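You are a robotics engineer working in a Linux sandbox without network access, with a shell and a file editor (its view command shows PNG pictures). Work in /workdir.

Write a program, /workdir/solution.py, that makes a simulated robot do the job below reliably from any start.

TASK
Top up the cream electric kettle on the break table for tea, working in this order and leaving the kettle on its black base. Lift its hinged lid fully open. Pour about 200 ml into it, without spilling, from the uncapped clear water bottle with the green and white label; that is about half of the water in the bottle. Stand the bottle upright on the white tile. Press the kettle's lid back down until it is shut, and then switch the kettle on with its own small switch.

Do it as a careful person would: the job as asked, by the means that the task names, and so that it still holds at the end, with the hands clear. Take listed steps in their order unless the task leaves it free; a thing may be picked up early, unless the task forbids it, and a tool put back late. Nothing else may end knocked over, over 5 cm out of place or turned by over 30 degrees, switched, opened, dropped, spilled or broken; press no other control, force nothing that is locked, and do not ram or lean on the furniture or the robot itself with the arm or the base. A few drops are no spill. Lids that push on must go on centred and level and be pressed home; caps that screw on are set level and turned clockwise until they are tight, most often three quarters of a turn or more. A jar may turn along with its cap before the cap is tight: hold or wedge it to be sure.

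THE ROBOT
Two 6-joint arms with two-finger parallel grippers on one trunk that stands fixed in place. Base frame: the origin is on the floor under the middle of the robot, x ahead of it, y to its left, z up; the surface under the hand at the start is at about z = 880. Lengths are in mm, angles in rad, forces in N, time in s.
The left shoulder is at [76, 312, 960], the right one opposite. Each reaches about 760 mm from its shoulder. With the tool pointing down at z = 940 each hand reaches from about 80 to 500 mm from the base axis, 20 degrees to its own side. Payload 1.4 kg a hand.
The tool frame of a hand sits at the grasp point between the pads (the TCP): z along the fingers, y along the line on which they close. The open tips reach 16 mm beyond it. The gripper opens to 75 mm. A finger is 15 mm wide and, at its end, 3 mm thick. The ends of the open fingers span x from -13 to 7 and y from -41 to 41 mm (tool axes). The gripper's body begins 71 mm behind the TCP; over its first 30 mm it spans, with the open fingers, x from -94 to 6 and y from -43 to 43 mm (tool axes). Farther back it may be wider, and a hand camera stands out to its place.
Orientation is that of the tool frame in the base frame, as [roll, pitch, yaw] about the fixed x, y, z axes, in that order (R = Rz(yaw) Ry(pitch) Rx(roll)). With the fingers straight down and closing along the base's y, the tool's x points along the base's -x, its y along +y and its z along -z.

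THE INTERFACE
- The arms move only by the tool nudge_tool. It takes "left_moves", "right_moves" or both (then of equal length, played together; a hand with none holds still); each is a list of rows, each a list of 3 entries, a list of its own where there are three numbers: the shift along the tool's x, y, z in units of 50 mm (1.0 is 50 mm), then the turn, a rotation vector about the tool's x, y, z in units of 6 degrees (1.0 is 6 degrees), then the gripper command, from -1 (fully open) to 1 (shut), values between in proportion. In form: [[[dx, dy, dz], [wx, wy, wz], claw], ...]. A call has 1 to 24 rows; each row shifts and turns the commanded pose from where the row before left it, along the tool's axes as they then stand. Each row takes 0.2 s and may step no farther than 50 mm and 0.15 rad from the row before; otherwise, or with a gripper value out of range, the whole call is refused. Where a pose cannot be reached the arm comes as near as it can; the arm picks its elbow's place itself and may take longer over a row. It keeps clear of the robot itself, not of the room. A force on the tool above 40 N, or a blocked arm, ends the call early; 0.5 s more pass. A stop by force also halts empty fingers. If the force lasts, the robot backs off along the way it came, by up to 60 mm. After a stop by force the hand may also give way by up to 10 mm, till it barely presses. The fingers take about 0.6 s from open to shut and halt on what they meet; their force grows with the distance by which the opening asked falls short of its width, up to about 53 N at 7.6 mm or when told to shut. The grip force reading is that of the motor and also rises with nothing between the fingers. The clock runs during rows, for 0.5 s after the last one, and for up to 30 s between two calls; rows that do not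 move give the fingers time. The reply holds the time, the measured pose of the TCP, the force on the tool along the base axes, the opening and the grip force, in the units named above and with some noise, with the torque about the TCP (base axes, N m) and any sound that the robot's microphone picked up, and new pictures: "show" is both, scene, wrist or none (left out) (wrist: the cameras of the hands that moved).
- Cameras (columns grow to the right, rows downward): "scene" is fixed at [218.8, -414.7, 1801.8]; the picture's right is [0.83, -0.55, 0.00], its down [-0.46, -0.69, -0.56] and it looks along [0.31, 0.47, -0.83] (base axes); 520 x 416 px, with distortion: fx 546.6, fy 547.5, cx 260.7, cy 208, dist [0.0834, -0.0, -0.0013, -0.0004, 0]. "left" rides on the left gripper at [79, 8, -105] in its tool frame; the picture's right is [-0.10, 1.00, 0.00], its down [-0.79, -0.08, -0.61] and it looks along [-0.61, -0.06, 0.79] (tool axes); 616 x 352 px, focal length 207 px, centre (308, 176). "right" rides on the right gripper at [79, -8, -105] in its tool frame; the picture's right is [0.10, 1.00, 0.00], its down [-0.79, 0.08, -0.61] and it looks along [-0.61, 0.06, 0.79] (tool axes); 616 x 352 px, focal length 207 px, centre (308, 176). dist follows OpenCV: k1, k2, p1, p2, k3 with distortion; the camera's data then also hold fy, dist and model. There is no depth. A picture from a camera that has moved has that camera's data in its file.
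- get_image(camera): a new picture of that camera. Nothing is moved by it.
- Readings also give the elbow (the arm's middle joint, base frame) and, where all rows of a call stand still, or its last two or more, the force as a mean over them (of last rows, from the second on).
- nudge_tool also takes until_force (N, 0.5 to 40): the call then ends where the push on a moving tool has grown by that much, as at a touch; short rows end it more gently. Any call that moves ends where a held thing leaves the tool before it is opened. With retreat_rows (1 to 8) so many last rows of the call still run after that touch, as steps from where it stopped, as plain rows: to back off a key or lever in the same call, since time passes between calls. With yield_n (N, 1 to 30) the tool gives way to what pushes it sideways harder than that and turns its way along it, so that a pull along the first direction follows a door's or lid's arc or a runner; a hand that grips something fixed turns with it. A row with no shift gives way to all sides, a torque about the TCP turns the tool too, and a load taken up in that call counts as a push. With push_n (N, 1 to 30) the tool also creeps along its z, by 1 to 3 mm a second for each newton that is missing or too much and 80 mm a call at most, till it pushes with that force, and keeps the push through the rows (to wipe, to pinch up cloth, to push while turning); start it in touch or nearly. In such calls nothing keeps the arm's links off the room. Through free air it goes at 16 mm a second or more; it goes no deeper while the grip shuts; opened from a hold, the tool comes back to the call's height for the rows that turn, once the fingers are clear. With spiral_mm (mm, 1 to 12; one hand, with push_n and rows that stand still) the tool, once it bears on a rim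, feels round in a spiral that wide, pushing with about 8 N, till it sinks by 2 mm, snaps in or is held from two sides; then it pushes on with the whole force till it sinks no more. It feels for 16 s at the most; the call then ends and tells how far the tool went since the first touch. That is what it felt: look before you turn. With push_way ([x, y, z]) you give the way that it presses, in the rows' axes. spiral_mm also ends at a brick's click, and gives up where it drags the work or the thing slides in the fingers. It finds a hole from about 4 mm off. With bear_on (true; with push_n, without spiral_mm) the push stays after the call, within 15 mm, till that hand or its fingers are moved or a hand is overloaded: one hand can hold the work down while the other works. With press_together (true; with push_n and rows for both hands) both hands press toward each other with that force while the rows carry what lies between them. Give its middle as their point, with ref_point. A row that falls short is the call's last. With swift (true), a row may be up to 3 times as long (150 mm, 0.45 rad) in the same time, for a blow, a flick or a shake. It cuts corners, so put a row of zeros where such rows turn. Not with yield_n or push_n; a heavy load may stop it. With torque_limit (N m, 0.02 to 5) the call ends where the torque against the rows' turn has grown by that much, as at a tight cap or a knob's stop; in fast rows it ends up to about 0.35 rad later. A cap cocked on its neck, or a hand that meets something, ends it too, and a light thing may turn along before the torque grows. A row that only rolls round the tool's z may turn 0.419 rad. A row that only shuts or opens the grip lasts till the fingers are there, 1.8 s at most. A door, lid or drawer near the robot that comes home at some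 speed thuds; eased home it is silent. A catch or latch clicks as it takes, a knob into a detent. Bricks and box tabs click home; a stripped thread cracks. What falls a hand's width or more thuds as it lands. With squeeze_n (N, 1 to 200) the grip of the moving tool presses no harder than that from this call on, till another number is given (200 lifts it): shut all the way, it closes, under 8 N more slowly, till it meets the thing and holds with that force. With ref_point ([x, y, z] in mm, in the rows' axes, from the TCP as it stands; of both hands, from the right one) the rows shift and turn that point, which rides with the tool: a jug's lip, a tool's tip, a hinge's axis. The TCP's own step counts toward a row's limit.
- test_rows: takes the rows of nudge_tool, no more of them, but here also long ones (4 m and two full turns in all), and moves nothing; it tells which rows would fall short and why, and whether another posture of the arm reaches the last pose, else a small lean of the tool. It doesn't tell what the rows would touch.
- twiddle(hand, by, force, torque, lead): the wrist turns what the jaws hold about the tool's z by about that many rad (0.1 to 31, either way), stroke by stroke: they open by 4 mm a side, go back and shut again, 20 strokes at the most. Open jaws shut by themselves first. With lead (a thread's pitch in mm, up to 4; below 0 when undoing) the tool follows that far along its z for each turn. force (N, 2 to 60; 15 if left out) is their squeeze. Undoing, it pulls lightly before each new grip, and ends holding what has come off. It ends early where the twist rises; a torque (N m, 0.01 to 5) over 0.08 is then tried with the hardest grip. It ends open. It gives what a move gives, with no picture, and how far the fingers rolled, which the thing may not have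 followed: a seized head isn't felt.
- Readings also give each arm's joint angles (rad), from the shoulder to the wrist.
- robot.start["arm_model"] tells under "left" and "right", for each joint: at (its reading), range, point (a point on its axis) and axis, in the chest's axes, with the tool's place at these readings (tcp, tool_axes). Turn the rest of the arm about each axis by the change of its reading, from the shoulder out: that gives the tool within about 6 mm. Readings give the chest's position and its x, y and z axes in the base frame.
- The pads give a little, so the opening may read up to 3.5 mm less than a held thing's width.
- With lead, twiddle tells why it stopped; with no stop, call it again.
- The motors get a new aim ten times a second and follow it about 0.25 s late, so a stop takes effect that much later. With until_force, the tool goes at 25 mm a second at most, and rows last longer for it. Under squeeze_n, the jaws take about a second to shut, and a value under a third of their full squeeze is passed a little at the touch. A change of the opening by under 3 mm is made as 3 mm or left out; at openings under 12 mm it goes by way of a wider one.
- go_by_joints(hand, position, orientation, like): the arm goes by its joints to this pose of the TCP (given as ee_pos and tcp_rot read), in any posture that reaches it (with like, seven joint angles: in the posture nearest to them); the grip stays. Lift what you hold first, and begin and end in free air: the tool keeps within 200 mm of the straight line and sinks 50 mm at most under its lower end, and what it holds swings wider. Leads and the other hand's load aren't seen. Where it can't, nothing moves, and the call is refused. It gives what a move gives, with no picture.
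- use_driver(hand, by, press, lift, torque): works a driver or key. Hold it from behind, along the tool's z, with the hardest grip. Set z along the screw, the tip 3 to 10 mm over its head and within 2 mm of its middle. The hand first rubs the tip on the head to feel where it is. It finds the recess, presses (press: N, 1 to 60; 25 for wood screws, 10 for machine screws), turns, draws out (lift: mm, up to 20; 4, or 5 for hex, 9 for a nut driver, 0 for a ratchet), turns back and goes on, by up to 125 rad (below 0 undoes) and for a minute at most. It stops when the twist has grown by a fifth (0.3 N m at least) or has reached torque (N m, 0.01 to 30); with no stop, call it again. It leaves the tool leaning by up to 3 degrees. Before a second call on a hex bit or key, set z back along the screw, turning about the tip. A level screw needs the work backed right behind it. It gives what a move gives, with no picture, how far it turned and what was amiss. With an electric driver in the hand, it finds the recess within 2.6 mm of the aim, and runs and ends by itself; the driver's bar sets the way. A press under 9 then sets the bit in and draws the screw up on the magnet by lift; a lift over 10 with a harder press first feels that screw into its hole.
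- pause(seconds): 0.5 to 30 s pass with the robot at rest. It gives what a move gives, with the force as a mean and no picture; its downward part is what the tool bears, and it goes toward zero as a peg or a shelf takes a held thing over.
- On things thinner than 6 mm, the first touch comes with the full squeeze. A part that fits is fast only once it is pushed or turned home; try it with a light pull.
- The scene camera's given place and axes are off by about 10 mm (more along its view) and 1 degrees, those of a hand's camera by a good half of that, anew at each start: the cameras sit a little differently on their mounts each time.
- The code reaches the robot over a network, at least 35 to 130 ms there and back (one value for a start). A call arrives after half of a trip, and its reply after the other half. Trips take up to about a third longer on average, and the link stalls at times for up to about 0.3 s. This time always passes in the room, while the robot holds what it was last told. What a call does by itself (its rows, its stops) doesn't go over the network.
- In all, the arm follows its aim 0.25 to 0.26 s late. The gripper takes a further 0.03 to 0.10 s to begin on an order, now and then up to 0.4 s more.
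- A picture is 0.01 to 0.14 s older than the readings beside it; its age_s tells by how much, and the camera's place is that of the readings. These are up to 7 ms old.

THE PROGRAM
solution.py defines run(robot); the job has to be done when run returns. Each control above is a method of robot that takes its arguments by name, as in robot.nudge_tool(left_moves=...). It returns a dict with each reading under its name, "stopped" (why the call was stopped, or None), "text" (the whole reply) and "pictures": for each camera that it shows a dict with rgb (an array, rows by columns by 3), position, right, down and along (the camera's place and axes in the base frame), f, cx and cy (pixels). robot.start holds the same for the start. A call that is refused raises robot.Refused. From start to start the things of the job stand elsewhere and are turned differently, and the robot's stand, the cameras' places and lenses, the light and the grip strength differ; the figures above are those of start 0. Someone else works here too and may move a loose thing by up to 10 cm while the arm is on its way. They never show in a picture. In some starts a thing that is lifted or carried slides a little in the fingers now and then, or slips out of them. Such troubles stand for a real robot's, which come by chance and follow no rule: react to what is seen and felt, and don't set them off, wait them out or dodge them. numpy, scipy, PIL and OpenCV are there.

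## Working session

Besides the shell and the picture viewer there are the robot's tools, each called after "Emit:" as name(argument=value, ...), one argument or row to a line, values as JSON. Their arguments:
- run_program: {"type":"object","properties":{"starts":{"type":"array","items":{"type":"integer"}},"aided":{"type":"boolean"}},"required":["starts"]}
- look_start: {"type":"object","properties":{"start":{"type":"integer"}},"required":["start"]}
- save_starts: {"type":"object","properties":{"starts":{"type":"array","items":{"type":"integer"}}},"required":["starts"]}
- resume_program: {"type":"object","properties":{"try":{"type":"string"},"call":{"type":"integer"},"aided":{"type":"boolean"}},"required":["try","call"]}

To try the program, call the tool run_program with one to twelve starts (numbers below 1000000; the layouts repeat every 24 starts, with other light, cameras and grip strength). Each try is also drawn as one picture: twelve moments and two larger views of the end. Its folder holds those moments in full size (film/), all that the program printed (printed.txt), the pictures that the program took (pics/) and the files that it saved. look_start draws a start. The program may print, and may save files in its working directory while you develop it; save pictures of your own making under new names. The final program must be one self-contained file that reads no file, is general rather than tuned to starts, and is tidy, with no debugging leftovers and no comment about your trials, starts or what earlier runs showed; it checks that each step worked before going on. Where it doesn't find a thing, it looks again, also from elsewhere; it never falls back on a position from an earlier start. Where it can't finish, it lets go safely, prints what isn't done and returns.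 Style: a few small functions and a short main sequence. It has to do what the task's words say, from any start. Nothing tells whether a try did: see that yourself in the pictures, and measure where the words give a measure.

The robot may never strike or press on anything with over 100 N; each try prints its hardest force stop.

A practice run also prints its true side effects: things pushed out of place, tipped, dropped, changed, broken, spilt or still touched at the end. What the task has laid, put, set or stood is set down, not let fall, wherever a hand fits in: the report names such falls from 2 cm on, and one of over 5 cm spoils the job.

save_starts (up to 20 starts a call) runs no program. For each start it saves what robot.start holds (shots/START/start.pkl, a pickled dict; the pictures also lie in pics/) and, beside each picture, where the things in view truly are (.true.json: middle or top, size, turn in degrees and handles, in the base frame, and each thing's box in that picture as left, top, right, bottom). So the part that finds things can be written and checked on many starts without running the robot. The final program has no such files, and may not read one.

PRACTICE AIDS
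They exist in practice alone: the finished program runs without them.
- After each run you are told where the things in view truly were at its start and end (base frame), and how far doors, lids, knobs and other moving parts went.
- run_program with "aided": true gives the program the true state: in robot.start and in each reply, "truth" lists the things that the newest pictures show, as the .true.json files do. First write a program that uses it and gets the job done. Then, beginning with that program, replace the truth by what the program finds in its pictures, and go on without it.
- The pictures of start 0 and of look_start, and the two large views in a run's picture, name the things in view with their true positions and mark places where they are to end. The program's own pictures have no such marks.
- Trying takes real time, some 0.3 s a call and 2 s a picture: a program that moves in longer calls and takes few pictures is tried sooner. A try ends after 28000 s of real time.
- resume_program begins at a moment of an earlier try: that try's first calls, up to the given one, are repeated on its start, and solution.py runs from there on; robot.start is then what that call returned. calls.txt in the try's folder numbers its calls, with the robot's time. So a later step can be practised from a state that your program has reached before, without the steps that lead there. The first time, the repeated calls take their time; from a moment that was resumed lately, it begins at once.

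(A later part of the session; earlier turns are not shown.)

Emit:
run_program(
  starts=[100,101,102,103,104,105,106,107,108,109,110,111],
)

```text
start 100: the program ran to its end; ended at 394 s after 304 calls; force stops 0; side effects: none; picture: runs/024_start100/film.png
truly, at the start (base frame, mm): kettle lid middle [721.0, -205.0, 1095.0], turned to -0.0 degrees (shut 0.0, open 82.0); water bottle middle [540.0, -171.0, 986.0], turned -142.0 degrees; kettle middle [720.0, -233.0, 994.0], turned -90.0 degrees; white wall tile middle [361.0, -157.0, 884.0], turned 116.0 degrees; kettle switch middle [623.0, -258.0, 918.0], turned to 0.0 degrees (shut 0.0, open 14.0); enamel mug middle [440.0, 270.0, 920.0], turned -120.0 degrees; teaspoon middle [450.0, 420.0, 887.0], turned -170.0 degrees; enamel mug middle [440.0, 130.0, 920.0], turned -180.0 degrees; kettle base middle [720.0, -202.0, 891.0], turned -90.0 degrees; microwave door middle [328.0, -594.0, 1021.0], turned to 0.0 degrees (shut 0.0, open 100.0); microwave cord middle [785.0, -430.0, 909.0]; dish towel middle [613.0, 347.0, 881.0], its own corners [[543.0, 451.0, 881.0], [537.0, 254.0, 881.0], [675.0, 246.0, 881.0], [682.0, 443.0, 881.0]], 100% lying open; paper cup middle [620.0, 50.0, 936.0], turned -180.0 degrees; microwave plug middle [878.0, -380.0, 1050.0], turned -90.0 degrees; kettle cord middle [849.0, -144.0, 919.0]; kettle plug middle [878.0, -110.0, 1050.0], turned -90.0 degrees
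truly, at the end (base frame, mm): kettle lid middle [722.0, -206.0, 1095.0], turned to -0.0 degrees (shut 0.0, open 82.0); water bottle middle [364.0, -159.0, 994.0], turned -130.0 degrees; kettle middle [722.0, -234.0, 994.0], turned -90.0 degrees; white wall tile middle [361.0, -157.0, 884.0], turned 116.0 degrees; kettle switch middle [626.0, -258.0, 909.0], turned to 14.0 degrees (shut 0.0, open 14.0); enamel mug middle [440.0, 130.0, 920.0], turned -180.0 degrees; enamel mug middle [440.0, 270.0, 920.0], turned -120.0 degrees; teaspoon middle [450.0, 420.0, 887.0], turned -170.0 degrees; paper cup middle [620.0, 50.0, 936.0], turned -180.0 degrees
truly, parts that move: kettle lid turns from 0 (shut) to 82 (open) degrees: -0 at the start, -0 to 82 on the way, -0 at the end; kettle switch turns from 0 (shut) to 14 (open) degrees: 0 at the start, 0 to 14 on the way, 14 at the end; microwave door turns from 0 (shut) to 100 (open) degrees: 0 at the start, 0 to 0 on the way, 0 at the end; radio tuning knob turns from 0 (shut) to 270 (open) degrees: 0 at the start, 0 to 0 on the way, 0 at the end; radio volume knob turns from 0 (shut) to 270 (open) degrees: 0 at the start, 0 to 0 on the way, 0 at the end
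Done: about 193 ml poured, the lid is shut and the kettle is on.

start 101: the program ran to its end; ended at 406 s after 315 calls; force stops 0; side effects: none; picture: runs/024_start101/film.png
truly, at the start (base frame, mm): kettle lid middle [721.0, -155.0, 1095.0], turned to -0.0 degrees (shut 0.0, open 82.0); water bottle middle [429.0, 54.0, 986.0], turned -151.0 degrees; kettle middle [720.0, -183.0, 994.0], turned -90.0 degrees; white wall tile middle [383.0, -143.0, 884.0], turned 95.0 degrees; kettle switch middle [623.0, -208.0, 918.0], turned to 0.0 degrees (shut 0.0, open 14.0); teaspoon middle [450.0, 470.0, 887.0], turned -170.0 degrees; enamel mug middle [440.0, 320.0, 920.0], turned -120.0 degrees; microwave door middle [328.0, -544.0, 1021.0], turned to 0.0 degrees (shut 0.0, open 100.0); kettle base middle [720.0, -152.0, 891.0], turned -90.0 degrees; microwave cord middle [785.0, -380.0, 909.0]; enamel mug middle [440.0, 180.0, 920.0], turned -180.0 degrees; microwave plug middle [878.0, -330.0, 1050.0], turned -90.0 degrees; ham sandwich middle [600.0, 530.0, 898.0]; dish towel middle [613.0, 397.0, 881.0], its own corners [[543.0, 501.0, 881.0], [537.0, 304.0, 881.0], [675.0, 296.0, 881.0], [682.0, 493.0, 881.0]], 100% lying open; kettle cord middle [849.0, -94.0, 919.0]; paper cup middle [620.0, 100.0, 936.0], turned -180.0 degrees
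truly, at the end (base frame, mm): kettle lid middle [723.0, -158.0, 1095.0], turned to -0.0 degrees (shut 0.0, open 82.0); water bottle middle [384.0, -149.0, 994.0], turned -175.0 degrees; kettle middle [721.0, -186.0, 994.0], turned -93.0 degrees; white wall tile middle [383.0, -143.0, 884.0], turned 95.0 degrees; kettle switch middle [625.0, -205.0, 909.0], turned to 14.0 degrees (shut 0.0, open 14.0); enamel mug middle [440.0, 180.0, 920.0], turned -180.0 degrees; enamel mug middle [440.0, 320.0, 920.0], turned -120.0 degrees; microwave door middle [328.0, -544.0, 1021.0], turned to 0.0 degrees (shut 0.0, open 100.0); paper cup middle [620.0, 100.0, 936.0], turned -180.0 degrees; teaspoon middle [450.0, 470.0, 887.0], turned -170.0 degrees
truly, parts that move: kettle lid turns from 0 (shut) to 82 (open) degrees: -0 at the start, -0 to 82 on the way, -0 at the end; kettle switch turns from 0 (shut) to 14 (open) degrees: 0 at the start, 0 to 14 on the way, 14 at the end; microwave door turns from 0 (shut) to 100 (open) degrees: 0 at the start, 0 to 0 on the way, 0 at the end; radio tuning knob turns from 0 (shut) to 270 (open) degrees: 0 at the start, 0 to 0 on the way, 0 at the end; radio volume knob turns from 0 (shut) to 270 (open) degrees: 0 at the start, 0 to 0 on the way, 0 at the end
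Done: about 193 ml poured, the lid is shut and the kettle is on.

start 102: the program ran to its end; ended at 389 s after 308 calls; force stops 0; side effects: none; picture: runs/024_start102/film.png
truly, at the start (base frame, mm): kettle lid middle [721.0, -155.0, 1095.0], turned to -0.0 degrees (shut 0.0, open 82.0); water bottle middle [564.0, -112.0, 986.0], turned 53.0 degrees; kettle middle [720.0, -183.0, 994.0], turned -90.0 degrees; white wall tile middle [426.0, -196.0, 884.0], turned 99.0 degrees; kettle switch middle [623.0, -208.0, 918.0], turned to 0.0 degrees (shut 0.0, open 14.0); enamel mug middle [440.0, 320.0, 920.0], turned -120.0 degrees; enamel mug middle [440.0, 180.0, 920.0], turned -180.0 degrees; teaspoon middle [450.0, 470.0, 887.0], turned -170.0 degrees; microwave door middle [328.0, -544.0, 1021.0], turned to 0.0 degrees (shut 0.0, open 100.0); kettle base middle [720.0, -152.0, 891.0], turned -90.0 degrees; microwave cord middle [785.0, -380.0, 909.0]; dish towel middle [613.0, 397.0, 881.0], its own corners [[543.0, 501.0, 881.0], [537.0, 304.0, 881.0], [675.0, 296.0, 881.0], [682.0, 493.0, 881.0]], 100% lying open; microwave plug middle [878.0, -330.0, 1050.0], turned -90.0 degrees; paper cup middle [620.0, 100.0, 936.0], turned -180.0 degrees; ham sandwich middle [600.0, 530.0, 898.0]; kettle cord middle [849.0, -94.0, 919.0]
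truly, at the end (base frame, mm): kettle lid middle [722.0, -156.0, 1095.0], turned to -0.0 degrees (shut 0.0, open 82.0); water bottle middle [418.0, -198.0, 994.0], turned 47.0 degrees; kettle middle [720.0, -184.0, 994.0], turned -92.0 degrees; white wall tile middle [426.0, -196.0, 884.0], turned 99.0 degrees; kettle switch middle [624.0, -204.0, 909.0], turned to 14.0 degrees (shut 0.0, open 14.0); enamel mug middle [440.0, 180.0, 920.0], turned -180.0 degrees; enamel mug middle [440.0, 320.0, 920.0], turned -120.0 degrees; microwave door middle [328.0, -544.0, 1021.0], turned to 0.0 degrees (shut 0.0, open 100.0); paper cup middle [620.0, 100.0, 936.0], turned -180.0 degrees; teaspoon middle [450.0, 470.0, 887.0], turned -170.0 degrees
truly, parts that move: kettle lid turns from 0 (shut) to 82 (open) degrees: -0 at the start, -0 to 82 on the way, -0 at the end; kettle switch turns from 0 (shut) to 14 (open) degrees: 0 at the start, 0 to 14 on the way, 14 at the end; microwave door turns from 0 (shut) to 100 (open) degrees: 0 at the start, 0 to 0 on the way, 0 at the end; radio tuning knob turns from 0 (shut) to 270 (open) degrees: 0 at the start, 0 to 0 on the way, 0 at the end; radio volume knob turns from 0 (shut) to 270 (open) degrees: 0 at the start, 0 to 0 on the way, 0 at the end
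Done: about 202 ml poured, the lid is shut and the kettle is on.

start 103: the program ran to its end; ended at 455 s after 321 calls; force stops 0; side effects: none; picture: runs/024_start103/film.png
truly, at the start (base frame, mm): kettle lid middle [721.0, 45.0, 1095.0], turned to -0.0 degrees (shut 0.0, open 82.0); water bottle middle [554.0, 143.0, 986.0], turned 84.0 degrees; kettle middle [720.0, 17.0, 994.0], turned -90.0 degrees; white wall tile middle [412.0, 42.0, 884.0], turned 166.0 degrees; kettle switch middle [623.0, -8.0, 918.0], turned to 0.0 degrees (shut 0.0, open 14.0); microwave power dial middle [300.0, -574.0, 1074.0], turned to 180.0 degrees (shut 0.0, open 180.0); microwave door middle [328.0, -344.0, 1021.0], turned to 0.0 degrees (shut 0.0, open 100.0); microwave timer dial middle [300.0, -574.0, 977.0], turned to 0.0 degrees (shut 0.0, open 300.0); enamel mug middle [440.0, 520.0, 920.0], turned -120.0 degrees; enamel mug middle [440.0, 380.0, 920.0], turned -180.0 degrees; teaspoon middle [450.0, 670.0, 887.0], turned -170.0 degrees; microwave turntable middle [494.0, -353.0, 928.0], turned to 0.0 degrees (shut 0.0, open 90.0); dish towel middle [613.0, 597.0, 881.0], its own corners [[543.0, 701.0, 881.0], [537.0, 504.0, 881.0], [675.0, 496.0, 881.0], [682.0, 693.0, 881.0]], 100% lying open; paper cup middle [620.0, 300.0, 936.0], turned -180.0 degrees
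truly, at the end (base frame, mm): kettle lid middle [723.0, 40.0, 1095.0], turned to -0.0 degrees (shut 0.0, open 82.0); water bottle middle [417.0, 47.0, 994.0], turned 90.0 degrees; kettle middle [720.0, 12.0, 994.0], turned -94.0 degrees; white wall tile middle [412.0, 42.0, 884.0], turned 166.0 degrees; kettle switch middle [623.0, -5.0, 909.0], turned to 14.0 degrees (shut 0.0, open 14.0); microwave door middle [328.0, -344.0, 1021.0], turned to 0.0 degrees (shut 0.0, open 100.0); microwave turntable middle [494.0, -353.0, 928.0], turned to 0.0 degrees (shut 0.0, open 90.0); enamel mug middle [440.0, 380.0, 920.0], turned -180.0 degrees
truly, parts that move: kettle lid turns from 0 (shut) to 82 (open) degrees: -0 at the start, -0 to 82 on the way, -0 at the end; kettle switch turns from 0 (shut) to 14 (open) degrees: 0 at the start, 0 to 14 on the way, 14 at the end; microwave power dial turns from 0 (shut) to 180 (open) degrees: 180 at the start, 180 to 180 on the way, 180 at the end; microwave door turns from 0 (shut) to 100 (open) degrees: 0 at the start, 0 to 0 on the way, 0 at the end; microwave timer dial turns from 0 (shut) to 300 (open) degrees: 0 at the start, 0 to 0 on the way, 0 at the end; microwave turntable turns from 0 (shut) to 90 (open) degrees: 0 at the start, 0 to 0 on the way, 0 at the end; radio tuning knob turns from 0 (shut) to 270 (open) degrees: 0 at the start, 0 to 0 on the way, 0 at the end; radio volume knob turns from 0 (shut) to 270 (open) degrees: 0 at the start, 0 to 0 on the way, 0 at the end
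Done: about 202 ml poured, the lid is shut and the kettle is on.

start 104: the program ran to its end; ended at 398 s after 309 calls; force stops 0; side effects: none; picture: runs/024_start104/film.png
truly, at the start (base frame, mm): kettle lid middle [771.0, -205.0, 1095.0], turned to -0.0 degrees (shut 0.0, open 82.0); water bottle middle [581.0, -63.0, 986.0], turned -71.0 degrees; kettle middle [770.0, -233.0, 994.0], turned -90.0 degrees; white wall tile middle [443.0, -101.0, 884.0], turned 72.0 degrees; kettle switch middle [673.0, -258.0, 918.0], turned to 0.0 degrees (shut 0.0, open 14.0); enamel mug middle [490.0, 270.0, 920.0], turned -120.0 degrees; teaspoon middle [500.0, 420.0, 887.0], turned -170.0 degrees; enamel mug middle [490.0, 130.0, 920.0], turned -180.0 degrees; microwave door middle [378.0, -594.0, 1021.0], turned to 0.0 degrees (shut 0.0, open 100.0); dish towel middle [663.0, 347.0, 881.0], its own corners [[593.0, 451.0, 881.0], [587.0, 254.0, 881.0], [725.0, 246.0, 881.0], [732.0, 443.0, 881.0]], 100% lying open; microwave turntable middle [544.0, -603.0, 928.0], turned to 0.0 degrees (shut 0.0, open 90.0); ham sandwich middle [650.0, 480.0, 898.0]; paper cup middle [670.0, 50.0, 936.0], turned -180.0 degrees
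truly, at the end (base frame, mm): kettle lid middle [770.0, -206.0, 1095.0], turned to -0.0 degrees (shut 0.0, open 82.0); water bottle middle [442.0, -104.0, 994.0], turned -84.0 degrees; kettle middle [769.0, -234.0, 994.0], turned -90.0 degrees; white wall tile middle [443.0, -101.0, 884.0], turned 72.0 degrees; kettle switch middle [674.0, -257.0, 908.0], turned to 14.0 degrees (shut 0.0, open 14.0); enamel mug middle [490.0, 130.0, 920.0], turned -180.0 degrees; enamel mug middle [490.0, 270.0, 920.0], turned -120.0 degrees; teaspoon middle [500.0, 420.0, 887.0], turned -170.0 degrees
truly, parts that move: kettle lid turns from 0 (shut) to 82 (open) degrees: -0 at the start, -0 to 82 on the way, -0 at the end; kettle switch turns from 0 (shut) to 14 (open) degrees: 0 at the start, 0 to 14 on the way, 14 at the end; microwave door turns from 0 (shut) to 100 (open) degrees: 0 at the start, 0 to 0 on the way, 0 at the end; microwave turntable turns from 0 (shut) to 90 (open) degrees: 0 at the start, 0 to 0 on the way, 0 at the end; radio tuning knob turns from 0 (shut) to 270 (open) degrees: 0 at the start, 0 to 0 on the way, 0 at the end; radio volume knob turns from 0 (shut) to 270 (open) degrees: 0 at the start, 0 to 0 on the way, 0 at the end
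Done: about 207 ml poured, the lid is shut and the kettle is on.

start 105: the program ran to its end; ended at 398 s after 318 calls; force stops 0; side effects: none; picture: runs/024_start105/film.png
truly, at the start (base frame, mm): kettle lid middle [721.0, -255.0, 1095.0], turned to -0.0 degrees (shut 0.0, open 82.0); water bottle middle [461.0, -18.0, 986.0], turned -83.0 degrees; kettle middle [720.0, -283.0, 994.0], turned -90.0 degrees; white wall tile middle [399.0, -158.0, 884.0], turned 39.0 degrees; kettle switch middle [623.0, -308.0, 918.0], turned to 0.0 degrees (shut 0.0, open 14.0); teaspoon middle [450.0, 370.0, 887.0], turned -170.0 degrees; kettle base middle [720.0, -252.0, 891.0], turned -90.0 degrees; enamel mug middle [440.0, 220.0, 920.0], turned -120.0 degrees; paper cup middle [620.0, 0.0, 936.0], turned -180.0 degrees; microwave cord middle [785.0, -480.0, 909.0]; microwave door middle [328.0, -644.0, 1021.0], turned to 0.0 degrees (shut 0.0, open 100.0); kettle cord middle [849.0, -194.0, 919.0]; ham sandwich middle [600.0, 430.0, 898.0]; enamel mug middle [440.0, 80.0, 920.0], turned -180.0 degrees; kettle plug middle [878.0, -160.0, 1050.0], turned -90.0 degrees; dish towel middle [613.0, 297.0, 881.0], its own corners [[543.0, 401.0, 881.0], [537.0, 204.0, 881.0], [675.0, 196.0, 881.0], [682.0, 393.0, 881.0]], 100% lying open
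truly, at the end (base frame, mm): kettle lid middle [722.0, -257.0, 1095.0], turned to -0.0 degrees (shut 0.0, open 82.0); water bottle middle [400.0, -160.0, 994.0], turned -160.0 degrees; kettle middle [721.0, -285.0, 994.0], turned -90.0 degrees; white wall tile middle [399.0, -158.0, 884.0], turned 39.0 degrees; kettle switch middle [625.0, -307.0, 909.0], turned to 14.0 degrees (shut 0.0, open 14.0); enamel mug middle [440.0, 220.0, 920.0], turned -120.0 degrees; enamel mug middle [440.0, 80.0, 920.0], turned -180.0 degrees; teaspoon middle [450.0, 370.0, 887.0], turned -170.0 degrees
truly, parts that move: kettle lid turns from 0 (shut) to 82 (open) degrees: -0 at the start, -0 to 82 on the way, -0 at the end; kettle switch turns from 0 (shut) to 14 (open) degrees: 0 at the start, 0 to 14 on the way, 14 at the end; microwave door turns from 0 (shut) to 100 (open) degrees: 0 at the start, 0 to 0 on the way, 0 at the end; radio tuning knob turns from 0 (shut) to 270 (open) degrees: 0 at the start, 0 to 0 on the way, 0 at the end; radio volume knob turns from 0 (shut) to 270 (open) degrees: 0 at the start, 0 to 0 on the way, 0 at the end
Done: about 190 ml poured, the lid is shut and the kettle is on.

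start 106: the program ran to its end; ended at 392 s after 315 calls; force stops 0; side effects: none; picture: runs/024_start106/film.png
truly, at the start (base frame, mm): kettle lid middle [721.0, -155.0, 1095.0], turned to -0.0 degrees (shut 0.0, open 82.0); water bottle middle [567.0, 1.0, 986.0], turned -67.0 degrees; kettle middle [720.0, -183.0, 994.0], turned -90.0 degrees; white wall tile middle [522.0, -161.0, 884.0], turned -113.0 degrees; kettle switch middle [623.0, -208.0, 918.0], turned to 0.0 degrees (shut 0.0, open 14.0); teaspoon middle [450.0, 470.0, 887.0], turned -170.0 degrees; enamel mug middle [440.0, 320.0, 920.0], turned -120.0 degrees; microwave door middle [328.0, -544.0, 1021.0], turned to 0.0 degrees (shut 0.0, open 100.0); kettle base middle [720.0, -152.0, 891.0], turned -90.0 degrees; microwave cord middle [785.0, -380.0, 909.0]; enamel mug middle [440.0, 180.0, 920.0], turned -180.0 degrees; microwave plug middle [878.0, -330.0, 1050.0], turned -90.0 degrees; ham sandwich middle [600.0, 530.0, 898.0]; dish towel middle [613.0, 397.0, 881.0], its own corners [[543.0, 501.0, 881.0], [537.0, 304.0, 881.0], [675.0, 296.0, 881.0], [682.0, 493.0, 881.0]], 100% lying open; kettle cord middle [849.0, -94.0, 919.0]; paper cup middle [620.0, 100.0, 936.0], turned -180.0 degrees
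truly, at the end (base frame, mm): kettle lid middle [723.0, -158.0, 1095.0], turned to -0.0 degrees (shut 0.0, open 82.0); water bottle middle [517.0, -165.0, 994.0], turned -96.0 degrees; kettle middle [721.0, -186.0, 994.0], turned -93.0 degrees; white wall tile middle [522.0, -161.0, 884.0], turned -113.0 degrees; kettle switch middle [625.0, -205.0, 909.0], turned to 14.0 degrees (shut 0.0, open 14.0); enamel mug middle [440.0, 180.0, 920.0], turned -180.0 degrees; enamel mug middle [440.0, 320.0, 920.0], turned -120.0 degrees; microwave door middle [328.0, -544.0, 1021.0], turned to 0.0 degrees (shut 0.0, open 100.0); paper cup middle [620.0, 100.0, 936.0], turned -180.0 degrees
truly, parts that move: kettle lid turns from 0 (shut) to 82 (open) degrees: -0 at the start, -0 to 82 on the way, -0 at the end; kettle switch turns from 0 (shut) to 14 (open) degrees: 0 at the start, 0 to 14 on the way, 14 at the end; microwave door turns from 0 (shut) to 100 (open) degrees: 0 at the start, 0 to 0 on the way, 0 at the end; radio tuning knob turns from 0 (shut) to 270 (open) degrees: 0 at the start, 0 to 0 on the way, 0 at the end; radio volume knob turns from 0 (shut) to 270 (open) degrees: 0 at the start, 0 to 0 on the way, 0 at the end
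Done: about 197 ml poured, the lid is shut and the kettle is on.

start 107: the program ran to its end; ended at 390 s after 307 calls; force stops 0; side effects: none; picture: runs/024_start107/film.png
truly, at the start (base frame, mm): kettle lid middle [721.0, -155.0, 1095.0], turned to -0.0 degrees (shut 0.0, open 82.0); water bottle middle [524.0, -68.0, 986.0], turned -76.0 degrees; kettle middle [720.0, -183.0, 994.0], turned -90.0 degrees; white wall tile middle [366.0, -132.0, 884.0], turned 63.0 degrees; kettle switch middle [623.0, -208.0, 918.0], turned to 0.0 degrees (shut 0.0, open 14.0); teaspoon middle [450.0, 470.0, 887.0], turned -170.0 degrees; enamel mug middle [440.0, 320.0, 920.0], turned -120.0 degrees; microwave door middle [328.0, -544.0, 1021.0], turned to 0.0 degrees (shut 0.0, open 100.0); kettle base middle [720.0, -152.0, 891.0], turned -90.0 degrees; microwave cord middle [785.0, -380.0, 909.0]; enamel mug middle [440.0, 180.0, 920.0], turned -180.0 degrees; microwave plug middle [878.0, -330.0, 1050.0], turned -90.0 degrees; ham sandwich middle [600.0, 530.0, 898.0]; dish towel middle [613.0, 397.0, 881.0], its own corners [[543.0, 501.0, 881.0], [537.0, 304.0, 881.0], [675.0, 296.0, 881.0], [682.0, 493.0, 881.0]], 100% lying open; kettle cord middle [849.0, -94.0, 919.0]; paper cup middle [620.0, 100.0, 936.0], turned -180.0 degrees
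truly, at the end (base frame, mm): kettle lid middle [722.0, -155.0, 1095.0], turned to -0.0 degrees (shut 0.0, open 82.0); water bottle middle [360.0, -137.0, 994.0], turned -73.0 degrees; kettle middle [721.0, -183.0, 994.0], turned -90.0 degrees; white wall tile middle [366.0, -132.0, 884.0], turned 63.0 degrees; kettle switch middle [626.0, -207.0, 909.0], turned to 14.0 degrees (shut 0.0, open 14.0); enamel mug middle [440.0, 180.0, 920.0], turned -180.0 degrees; enamel mug middle [440.0, 320.0, 920.0], turned -120.0 degrees; microwave door middle [328.0, -544.0, 1021.0], turned to 0.0 degrees (shut 0.0, open 100.0); paper cup middle [620.0, 100.0, 936.0], turned -180.0 degrees; teaspoon middle [450.0, 470.0, 887.0], turned -170.0 degrees
truly, parts that move: kettle lid turns from 0 (shut) to 82 (open) degrees: -0 at the start, -0 to 82 on the way, -0 at the end; kettle switch turns from 0 (shut) to 14 (open) degrees: 0 at the start, 0 to 14 on the way, 14 at the end; microwave door turns from 0 (shut) to 100 (open) degrees: 0 at the start, 0 to 0 on the way, 0 at the end; radio tuning knob turns from 0 (shut) to 270 (open) degrees: 0 at the start, 0 to 0 on the way, 0 at the end; radio volume knob turns from 0 (shut) to 270 (open) degrees: 0 at the start, 0 to 0 on the way, 0 at the end
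Done: about 207 ml poured, the lid is shut and the kettle is on.

start 108: the program ran to its end; ended at 410 s after 316 calls; force stops 0; side effects: none; picture: runs/024_start108/film.png
truly, at the start (base frame, mm): kettle lid middle [721.0, -155.0, 1095.0], turned to -0.0 degrees (shut 0.0, open 82.0); water bottle middle [582.0, 1.0, 986.0], turned -70.0 degrees; kettle middle [720.0, -183.0, 994.0], turned -90.0 degrees; white wall tile middle [512.0, -184.0, 884.0], turned -173.0 degrees; kettle switch middle [623.0, -208.0, 918.0], turned to 0.0 degrees (shut 0.0, open 14.0); enamel mug middle [440.0, 320.0, 920.0], turned -120.0 degrees; enamel mug middle [440.0, 180.0, 920.0], turned -180.0 degrees; teaspoon middle [450.0, 470.0, 887.0], turned -170.0 degrees; kettle base middle [720.0, -152.0, 891.0], turned -90.0 degrees; microwave cord middle [785.0, -380.0, 909.0]; dish towel middle [613.0, 397.0, 881.0], its own corners [[543.0, 501.0, 881.0], [537.0, 304.0, 881.0], [675.0, 296.0, 881.0], [682.0, 493.0, 881.0]], 100% lying open; paper cup middle [620.0, 100.0, 936.0], turned -180.0 degrees; ham sandwich middle [600.0, 530.0, 898.0]; kettle cord middle [849.0, -94.0, 919.0]; radio tuning knob middle [741.0, 301.0, 936.0], turned to 0.0 degrees (shut 0.0, open 270.0); radio volume knob middle [741.0, 348.0, 936.0], turned to 0.0 degrees (shut 0.0, open 270.0)
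truly, at the end (base frame, mm): kettle lid middle [721.0, -156.0, 1095.0], turned to -0.0 degrees (shut 0.0, open 82.0); water bottle middle [516.0, -190.0, 994.0], turned -129.0 degrees; kettle middle [720.0, -184.0, 994.0], turned -90.0 degrees; white wall tile middle [512.0, -184.0, 884.0], turned -173.0 degrees; kettle switch middle [624.0, -207.0, 909.0], turned to 14.0 degrees (shut 0.0, open 14.0); enamel mug middle [440.0, 180.0, 920.0], turned -180.0 degrees; enamel mug middle [440.0, 320.0, 920.0], turned -120.0 degrees; microwave door middle [328.0, -544.0, 1021.0], turned to 0.0 degrees (shut 0.0, open 100.0); paper cup middle [620.0, 100.0, 936.0], turned -180.0 degrees; teaspoon middle [450.0, 470.0, 887.0], turned -170.0 degrees
truly, parts that move: kettle lid turns from 0 (shut) to 82 (open) degrees: -0 at the start, -0 to 82 on the way, -0 at the end; kettle switch turns from 0 (shut) to 14 (open) degrees: 0 at the start, 0 to 14 on the way, 14 at the end; radio tuning knob turns from 0 (shut) to 270 (open) degrees: 0 at the start, 0 to 0 on the way, 0 at the end; radio volume knob turns from 0 (shut) to 270 (open) degrees: 0 at the start, 0 to 0 on the way, 0 at the end; microwave door turns from 0 (shut) to 100 (open) degrees: 0 at the start, 0 to 0 on the way, 0 at the end
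Done: about 209 ml poured, the lid is shut and the kettle is on.

start 109: the program ran to its end; ended at 398 s after 310 calls; force stops 0; side effects: none; picture: runs/024_start109/film.png
truly, at the start (base frame, mm): kettle lid middle [721.0, -255.0, 1095.0], turned to -0.0 degrees (shut 0.0, open 82.0); water bottle middle [589.0, -99.0, 986.0], turned 88.0 degrees; kettle middle [720.0, -283.0, 994.0], turned -90.0 degrees; white wall tile middle [408.0, -86.0, 884.0], turned -43.0 degrees; kettle switch middle [623.0, -308.0, 918.0], turned to 0.0 degrees (shut 0.0, open 14.0); enamel mug middle [440.0, 220.0, 920.0], turned -120.0 degrees; teaspoon middle [450.0, 370.0, 887.0], turned -170.0 degrees; kettle base middle [720.0, -252.0, 891.0], turned -90.0 degrees; enamel mug middle [440.0, 80.0, 920.0], turned -180.0 degrees; paper cup middle [620.0, 0.0, 936.0], turned -180.0 degrees; dish towel middle [613.0, 297.0, 881.0], its own corners [[543.0, 401.0, 881.0], [537.0, 204.0, 881.0], [675.0, 196.0, 881.0], [682.0, 393.0, 881.0]], 100% lying open; ham sandwich middle [600.0, 430.0, 898.0]; microwave cord middle [785.0, -480.0, 909.0]; microwave door middle [328.0, -644.0, 1021.0], turned to 0.0 degrees (shut 0.0, open 100.0); kettle cord middle [849.0, -194.0, 919.0]; radio volume knob middle [741.0, 248.0, 936.0], turned to 0.0 degrees (shut 0.0, open 270.0)
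truly, at the end (base frame, mm): kettle lid middle [721.0, -256.0, 1095.0], turned to -0.0 degrees (shut 0.0, open 82.0); water bottle middle [408.0, -87.0, 994.0], turned 38.0 degrees; kettle middle [721.0, -284.0, 994.0], turned -90.0 degrees; white wall tile middle [408.0, -86.0, 884.0], turned -43.0 degrees; kettle switch middle [625.0, -307.0, 909.0], turned to 14.0 degrees (shut 0.0, open 14.0); enamel mug middle [440.0, 220.0, 920.0], turned -120.0 degrees; enamel mug middle [440.0, 80.0, 920.0], turned -180.0 degrees; teaspoon middle [450.0, 370.0, 887.0], turned -170.0 degrees
truly, parts that move: kettle lid turns from 0 (shut) to 82 (open) degrees: -0 at the start, -0 to 82 on the way, -0 at the end; kettle switch turns from 0 (shut) to 14 (open) degrees: 0 at the start, 0 to 14 on the way, 14 at the end; microwave door turns from 0 (shut) to 100 (open) degrees: 0 at the start, 0 to 0 on the way, 0 at the end; radio volume knob turns from 0 (shut) to 270 (open) degrees: 0 at the start, 0 to 0 on the way, 0 at the end; radio tuning knob turns from 0 (shut) to 270 (open) degrees: 0 at the start, 0 to 0 on the way, 0 at the end
Done: about 205 ml poured, the lid is shut and the kettle is on.

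start 110: the program ran to its end; ended at 392 s after 308 calls; force stops 0; side effects: none; picture: runs/024_start110/film.png
truly, at the start (base frame, mm): kettle lid middle [721.0, -105.0, 1095.0], turned to -0.0 degrees (shut 0.0, open 82.0); water bottle middle [533.0, -66.0, 986.0], turned 72.0 degrees; kettle middle [720.0, -133.0, 994.0], turned -90.0 degrees; white wall tile middle [506.0, 46.0, 884.0], turned -3.0 degrees; kettle switch middle [623.0, -158.0, 918.0], turned to 0.0 degrees (shut 0.0, open 14.0); teaspoon middle [450.0, 520.0, 887.0], turned -170.0 degrees; enamel mug middle [440.0, 370.0, 920.0], turned -120.0 degrees; microwave door middle [328.0, -494.0, 1021.0], turned to 0.0 degrees (shut 0.0, open 100.0); enamel mug middle [440.0, 230.0, 920.0], turned -180.0 degrees; kettle base middle [720.0, -102.0, 891.0], turned -90.0 degrees; dish towel middle [613.0, 447.0, 881.0], its own corners [[543.0, 551.0, 881.0], [537.0, 354.0, 881.0], [675.0, 346.0, 881.0], [682.0, 543.0, 881.0]], 100% lying open; ham sandwich middle [600.0, 580.0, 898.0]; microwave cord middle [785.0, -330.0, 909.0]
truly, at the end (base frame, mm): kettle lid middle [722.0, -105.0, 1095.0], turned to -0.0 degrees (shut 0.0, open 82.0); water bottle middle [502.0, 42.0, 994.0], turned 85.0 degrees; kettle middle [721.0, -132.0, 994.0], turned -92.0 degrees; white wall tile middle [506.0, 46.0, 884.0], turned -3.0 degrees; kettle switch middle [625.0, -153.0, 909.0], turned to 14.0 degrees (shut 0.0, open 14.0); enamel mug middle [440.0, 230.0, 920.0], turned -180.0 degrees; microwave door middle [328.0, -494.0, 1021.0], turned to 0.0 degrees (shut 0.0, open 100.0); enamel mug middle [440.0, 370.0, 920.0], turned -120.0 degrees; paper cup middle [620.0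, 150.0, 936.0], turned -180.0 degrees
truly, parts that move: kettle lid turns from 0 (shut) to 82 (open) degrees: -0 at the start, -0 to 82 on the way, -0 at the end; kettle switch turns from 0 (shut) to 14 (open) degrees: 0 at the start, 0 to 14 on the way, 14 at the end; microwave door turns from 0 (shut) to 100 (open) degrees: 0 at the start, 0 to 0 on the way, 0 at the end; radio tuning knob turns from 0 (shut) to 270 (open) degrees: 0 at the start, 0 to 0 on the way, 0 at the end; radio volume knob turns from 0 (shut) to 270 (open) degrees: 0 at the start, 0 to 0 on the way, 0 at the end
Done: about 196 ml poured, the lid is shut and the kettle is on.

start 111: the program ran to its end; ended at 395 s after 312 calls; force stops 0; side effects: none; picture: runs/024_start111/film.png
truly, at the start (base frame, mm): kettle lid middle [721.0, -155.0, 1095.0], turned to -0.0 degrees (shut 0.0, open 82.0); water bottle middle [572.0, -112.0, 986.0], turned -140.0 degrees; kettle middle [720.0, -183.0, 994.0], turned -90.0 degrees; white wall tile middle [365.0, -183.0, 884.0], turned 127.0 degrees; kettle switch middle [623.0, -208.0, 918.0], turned to 0.0 degrees (shut 0.0, open 14.0); teaspoon middle [450.0, 470.0, 887.0], turned -170.0 degrees; enamel mug middle [440.0, 320.0, 920.0], turned -120.0 degrees; microwave door middle [328.0, -544.0, 1021.0], turned to 0.0 degrees (shut 0.0, open 100.0); kettle base middle [720.0, -152.0, 891.0], turned -90.0 degrees; microwave cord middle [785.0, -380.0, 909.0]; enamel mug middle [440.0, 180.0, 920.0], turned -180.0 degrees; microwave plug middle [878.0, -330.0, 1050.0], turned -90.0 degrees; ham sandwich middle [600.0, 530.0, 898.0]; dish towel middle [613.0, 397.0, 881.0], its own corners [[543.0, 501.0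, 881.0], [537.0, 304.0, 881.0], [675.0, 296.0, 881.0], [682.0, 493.0, 881.0]], 100% lying open; kettle cord middle [849.0, -94.0, 919.0]; paper cup middle [620.0, 100.0, 936.0], turned -180.0 degrees
truly, at the end (base frame, mm): kettle lid middle [721.0, -158.0, 1095.0], turned to -0.0 degrees (shut 0.0, open 82.0); water bottle middle [365.0, -186.0, 994.0], turned -142.0 degrees; kettle middle [719.0, -185.0, 994.0], turned -93.0 degrees; white wall tile middle [365.0, -183.0, 884.0], turned 127.0 degrees; kettle switch middle [622.0, -203.0, 909.0], turned to 14.0 degrees (shut 0.0, open 14.0); enamel mug middle [440.0, 180.0, 920.0], turned -180.0 degrees; enamel mug middle [440.0, 320.0, 920.0], turned -120.0 degrees; microwave door middle [328.0, -544.0, 1021.0], turned to 0.0 degrees (shut 0.0, open 100.0); paper cup middle [620.0, 100.0, 936.0], turned -180.0 degrees
truly, parts that move: kettle lid turns from 0 (shut) to 82 (open) degrees: -0 at the start, -0 to 82 on the way, -0 at the end; kettle switch turns from 0 (shut) to 14 (open) degrees: 0 at the start, 0 to 14 on the way, 14 at the end; microwave door turns from 0 (shut) to 100 (open) degrees: 0 at the start, 0 to 0 on the way, 0 at the end; radio tuning knob turns from 0 (shut) to 270 (open) degrees: 0 at the start, 0 to 0 on the way, 0 at the end; radio volume knob turns from 0 (shut) to 270 (open) degrees: 0 at the start, 0 to 0 on the way, 0 at the end
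Done: about 200 ml poured, the lid is shut and the kettle is on.
```

View /workdir/runs/024_start103/film.png

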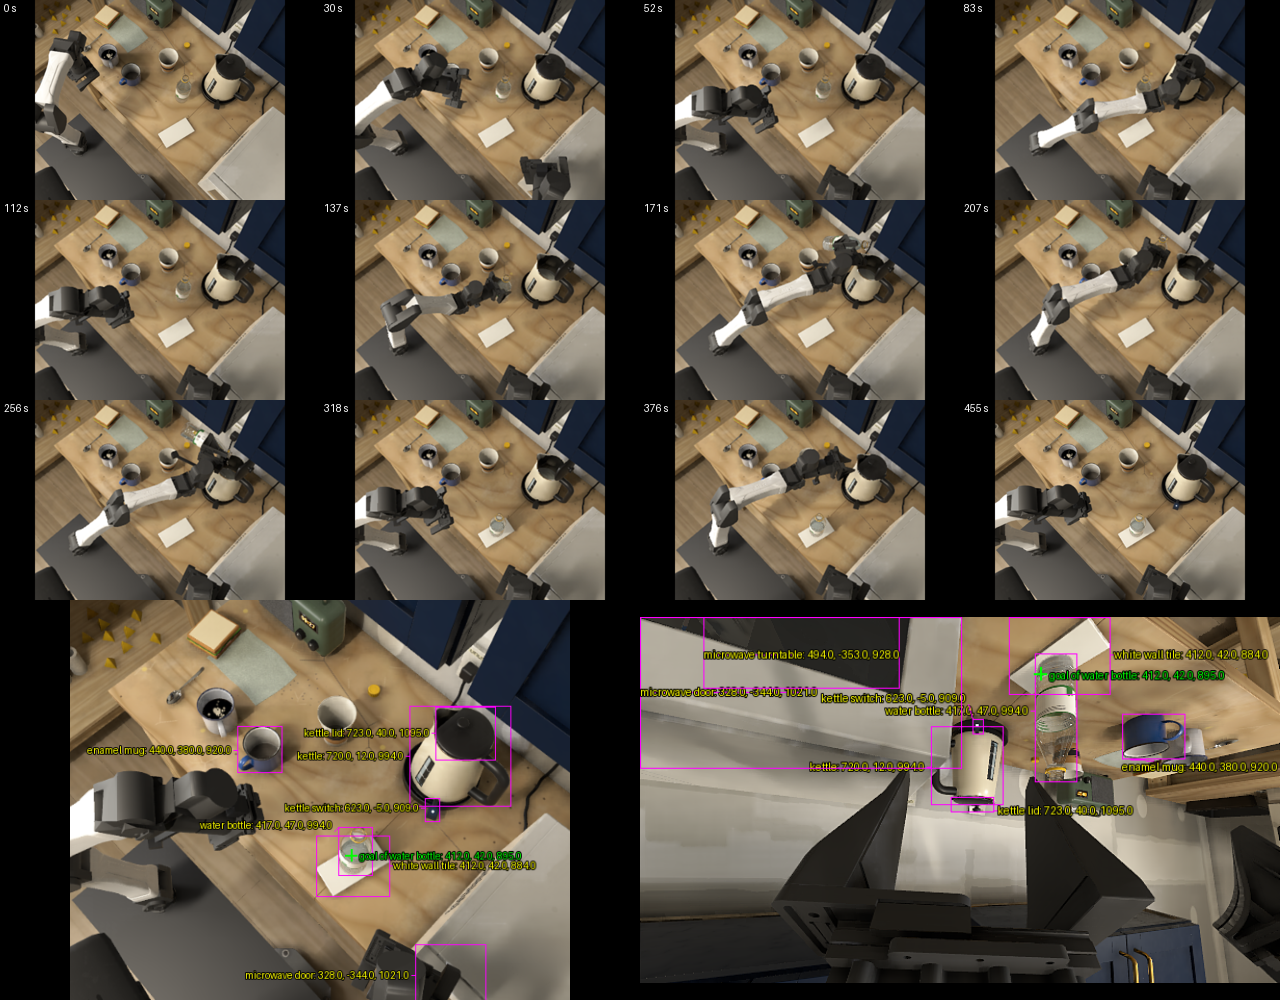

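```bash
cd /workdir; ls runs/024_start100 runs/024_start100/film; ls runs/024_start100/pics | head -80; cat dev/tilts.py
```

```text
runs/024_start100:
calls.txt
film
film.png
pics
printed.txt
solution.py

runs/024_start100/film:
00_0s.png
01_30s.png
02_48s.png
03_82s.png
04_99s.png
05_125s.png
06_147s.png
07_186s.png
08_219s.png
09_273s.png
10_326s.png
11_394s.png
000_left.json
000_left.png
000_right.json
000_right.png
000_scene.json
000_scene.png
009_left.json
009_left.png
010_right.json
010_right.png
016_left.json
016_left.png
017_right.json
017_right.png
024_left.json
024_left.png
025_right.json
025_right.png
031_left.json
031_left.png
032_right.json
032_right.png
038_left.json
038_left.png
039_right.json
039_right.png
043_right.json
043_right.png
065_left.json
065_left.png
066_right.json
066_right.png
067_left.json
067_left.png
069_right.json
069_right.png
071_left.json
071_left.png
072_right.json
072_right.png
076_left.json
076_left.png
077_right.json
077_right.png
082_left.json
082_left.png
083_right.json
083_right.png
086_right.json
086_right.png
094_right.json
094_right.png
095_left.json
095_left.png
126_right.json
126_right.png
127_left.json
127_left.png
135_right.json
135_right.png
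136_left.json
136_left.png
174_right.json
174_right.png
175_left.json
175_left.png
201_right.json
201_right.png
202_left.json
202_left.png
210_right.json
210_right.png
211_left.json
211_left.png
247_right.json
247_right.png
248_left.json
248_left.png
274_right.json
274_right.png
import pickle,sys,glob,re
exec(open('/workdir/final.py').read()); np.set_printoptions(precision=1,suppress=True,linewidth=220)
for d in sorted(sum((glob.glob(f'/workdir/runs/{p}*') for p in sys.argv[1:]),[])):
    try: L=pickle.load(open(d+'/log.pkl','rb'))
    except Exception: continue
    t=open(d+'/dbg.txt').read(); R=type('R',(),{})(); R.start=L[0]; c=Cell(R); o=[]
    W=[(int(a),int(b)) for a,b in re.findall(r'(\d+) weigh (\S+)',t)]; A=[(int(a),float(b)) for a,b in re.findall(r'(\d+) tip_bottle asked (\S+)',t)]
    for i,e in enumerate(L):
        if e.get('call')=='pause' and e['tag']=='tip_bottle':
            st=e['state']; s,h=st['carried']['bottle']; a=c.arms[s]; S=st['arms'][s]; tl=lambda q:np.arccos((a.chain.tool(q)@h)[2,2])/DEG
            tr=[x['tilt'] for x in e.get('truth',L[i-1].get('truth',[])) or L[i-1].get('truth',[]) if x['name']=='water bottle']
            w=[b for n,b in W if n>i][:1]
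            o.append(f"ask {tl(S['goal']):.1f} got {tl(S['reading']+S['errors']):.1f} raw {tl(S['reading']):.1f} true {tr} w {w}")
    if o: print(d[14:],W[0][1],' | '.join(o))
```

```bash
cd /workdir; cat > /tmp/lv.py <<'EOF'
import cv2,glob,numpy as np,json,sys
d='runs/024_start100/pics/'
print([f[len(d):] for f in sorted(glob.glob(d+'*.png'))][-16:])
ims=[cv2.imread(d+n+'.png') for n in ('077_right','076_left','083_right','274_right')]
ims=[cv2.resize(i,None,fx=1.5,fy=1.5,interpolation=cv2.INTER_CUBIC)[::-1,::-1] for i in ims]
cv2.imwrite('v/lv.png',np.vstack([np.hstack(ims[:2]),np.hstack(ims[2:])]))
EOF
python /tmp/lv.py
```

```text
['211_left.png', '247_right.png', '248_left.png', '274_right.png', '275_left.png', '285_right.png', '286_left.png', '296_left.png', '297_right.png', '300_left.png', '301_right.png', '306_right.png', '325_left.png', '326_right.png', '330_right.png', '340_right.png']
```

View /workdir/v/lv.png

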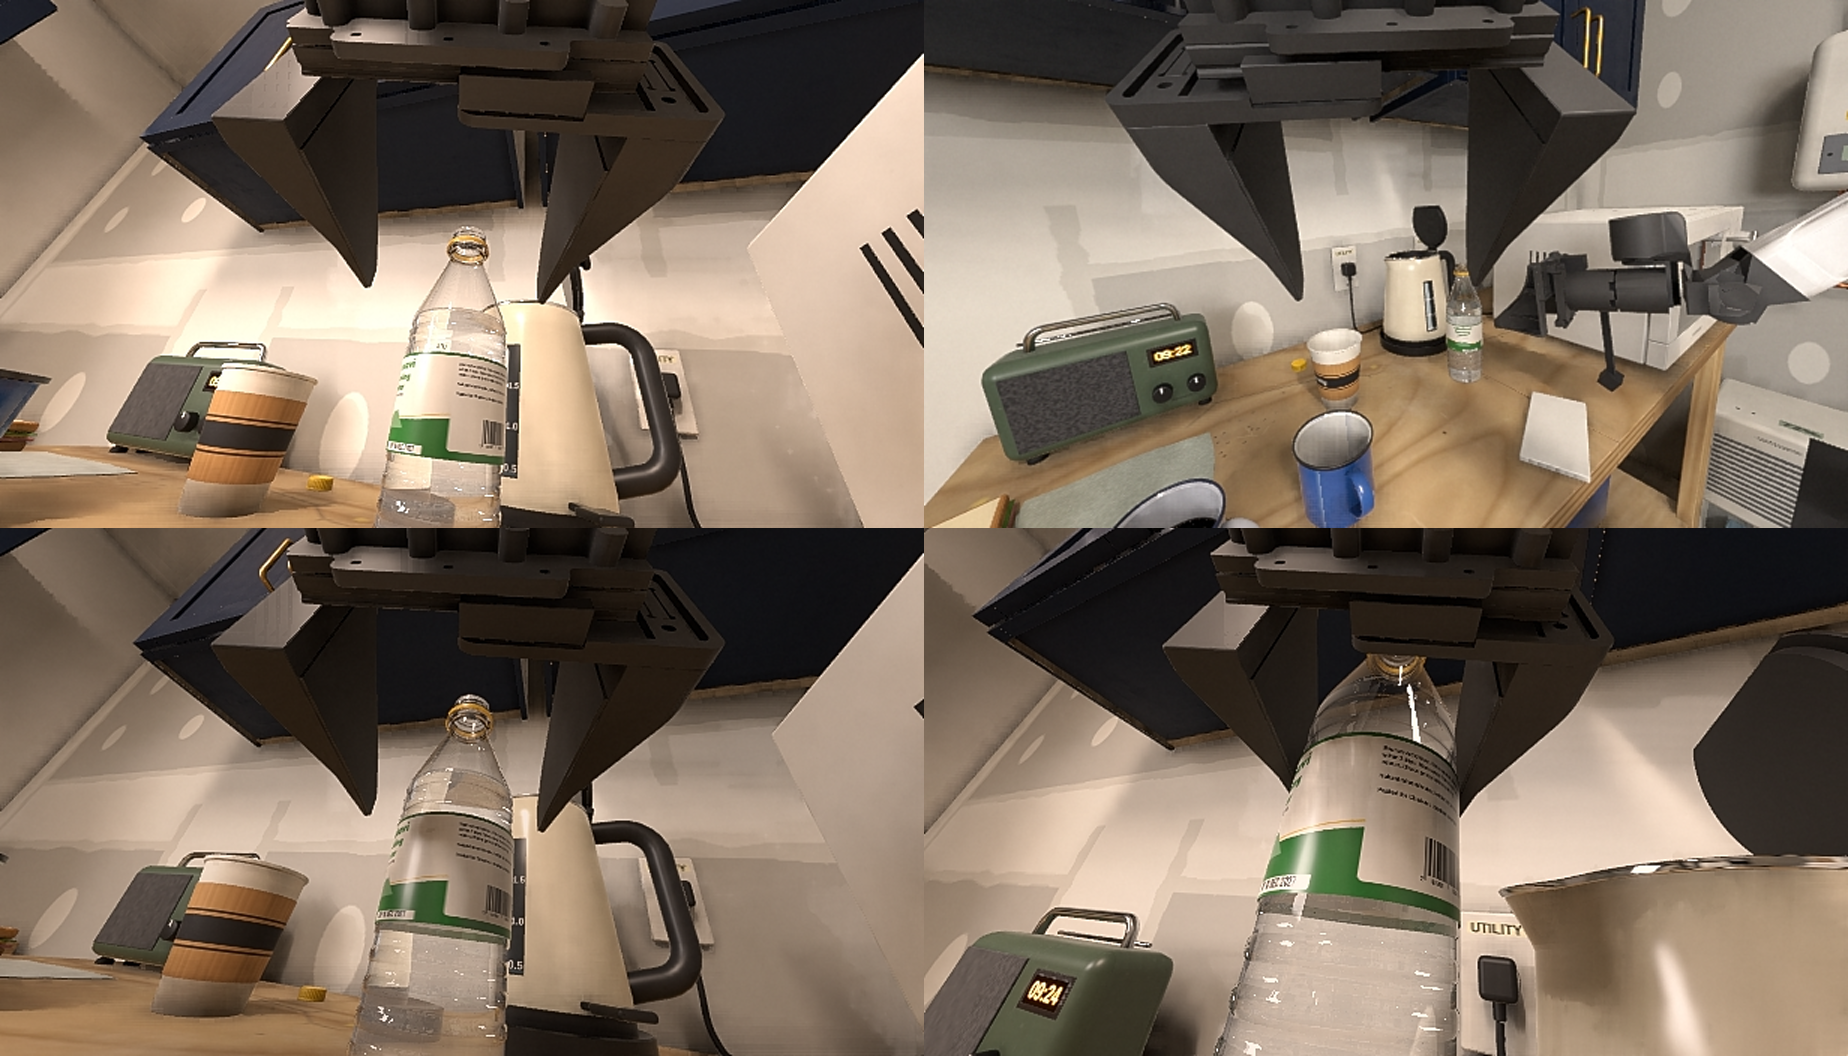

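```bash
cd /workdir; cat > /tmp/lv.py <<'EOF'
import cv2,glob,numpy as np,json,sys
d='runs/024_start100/pics/'
ims=[cv2.imread(d+n+'.png') for n in ('297_right','301_right','210_right','247_right')]
ims=[cv2.resize(i,None,fx=1.5,fy=1.5,interpolation=cv2.INTER_CUBIC)[::-1,::-1] for i in ims]
cv2.imwrite('v/lv.png',np.vstack([np.hstack(ims[:2]),np.hstack(ims[2:])]))
EOF
python /tmp/lv.py
```

```text
(no output)
```

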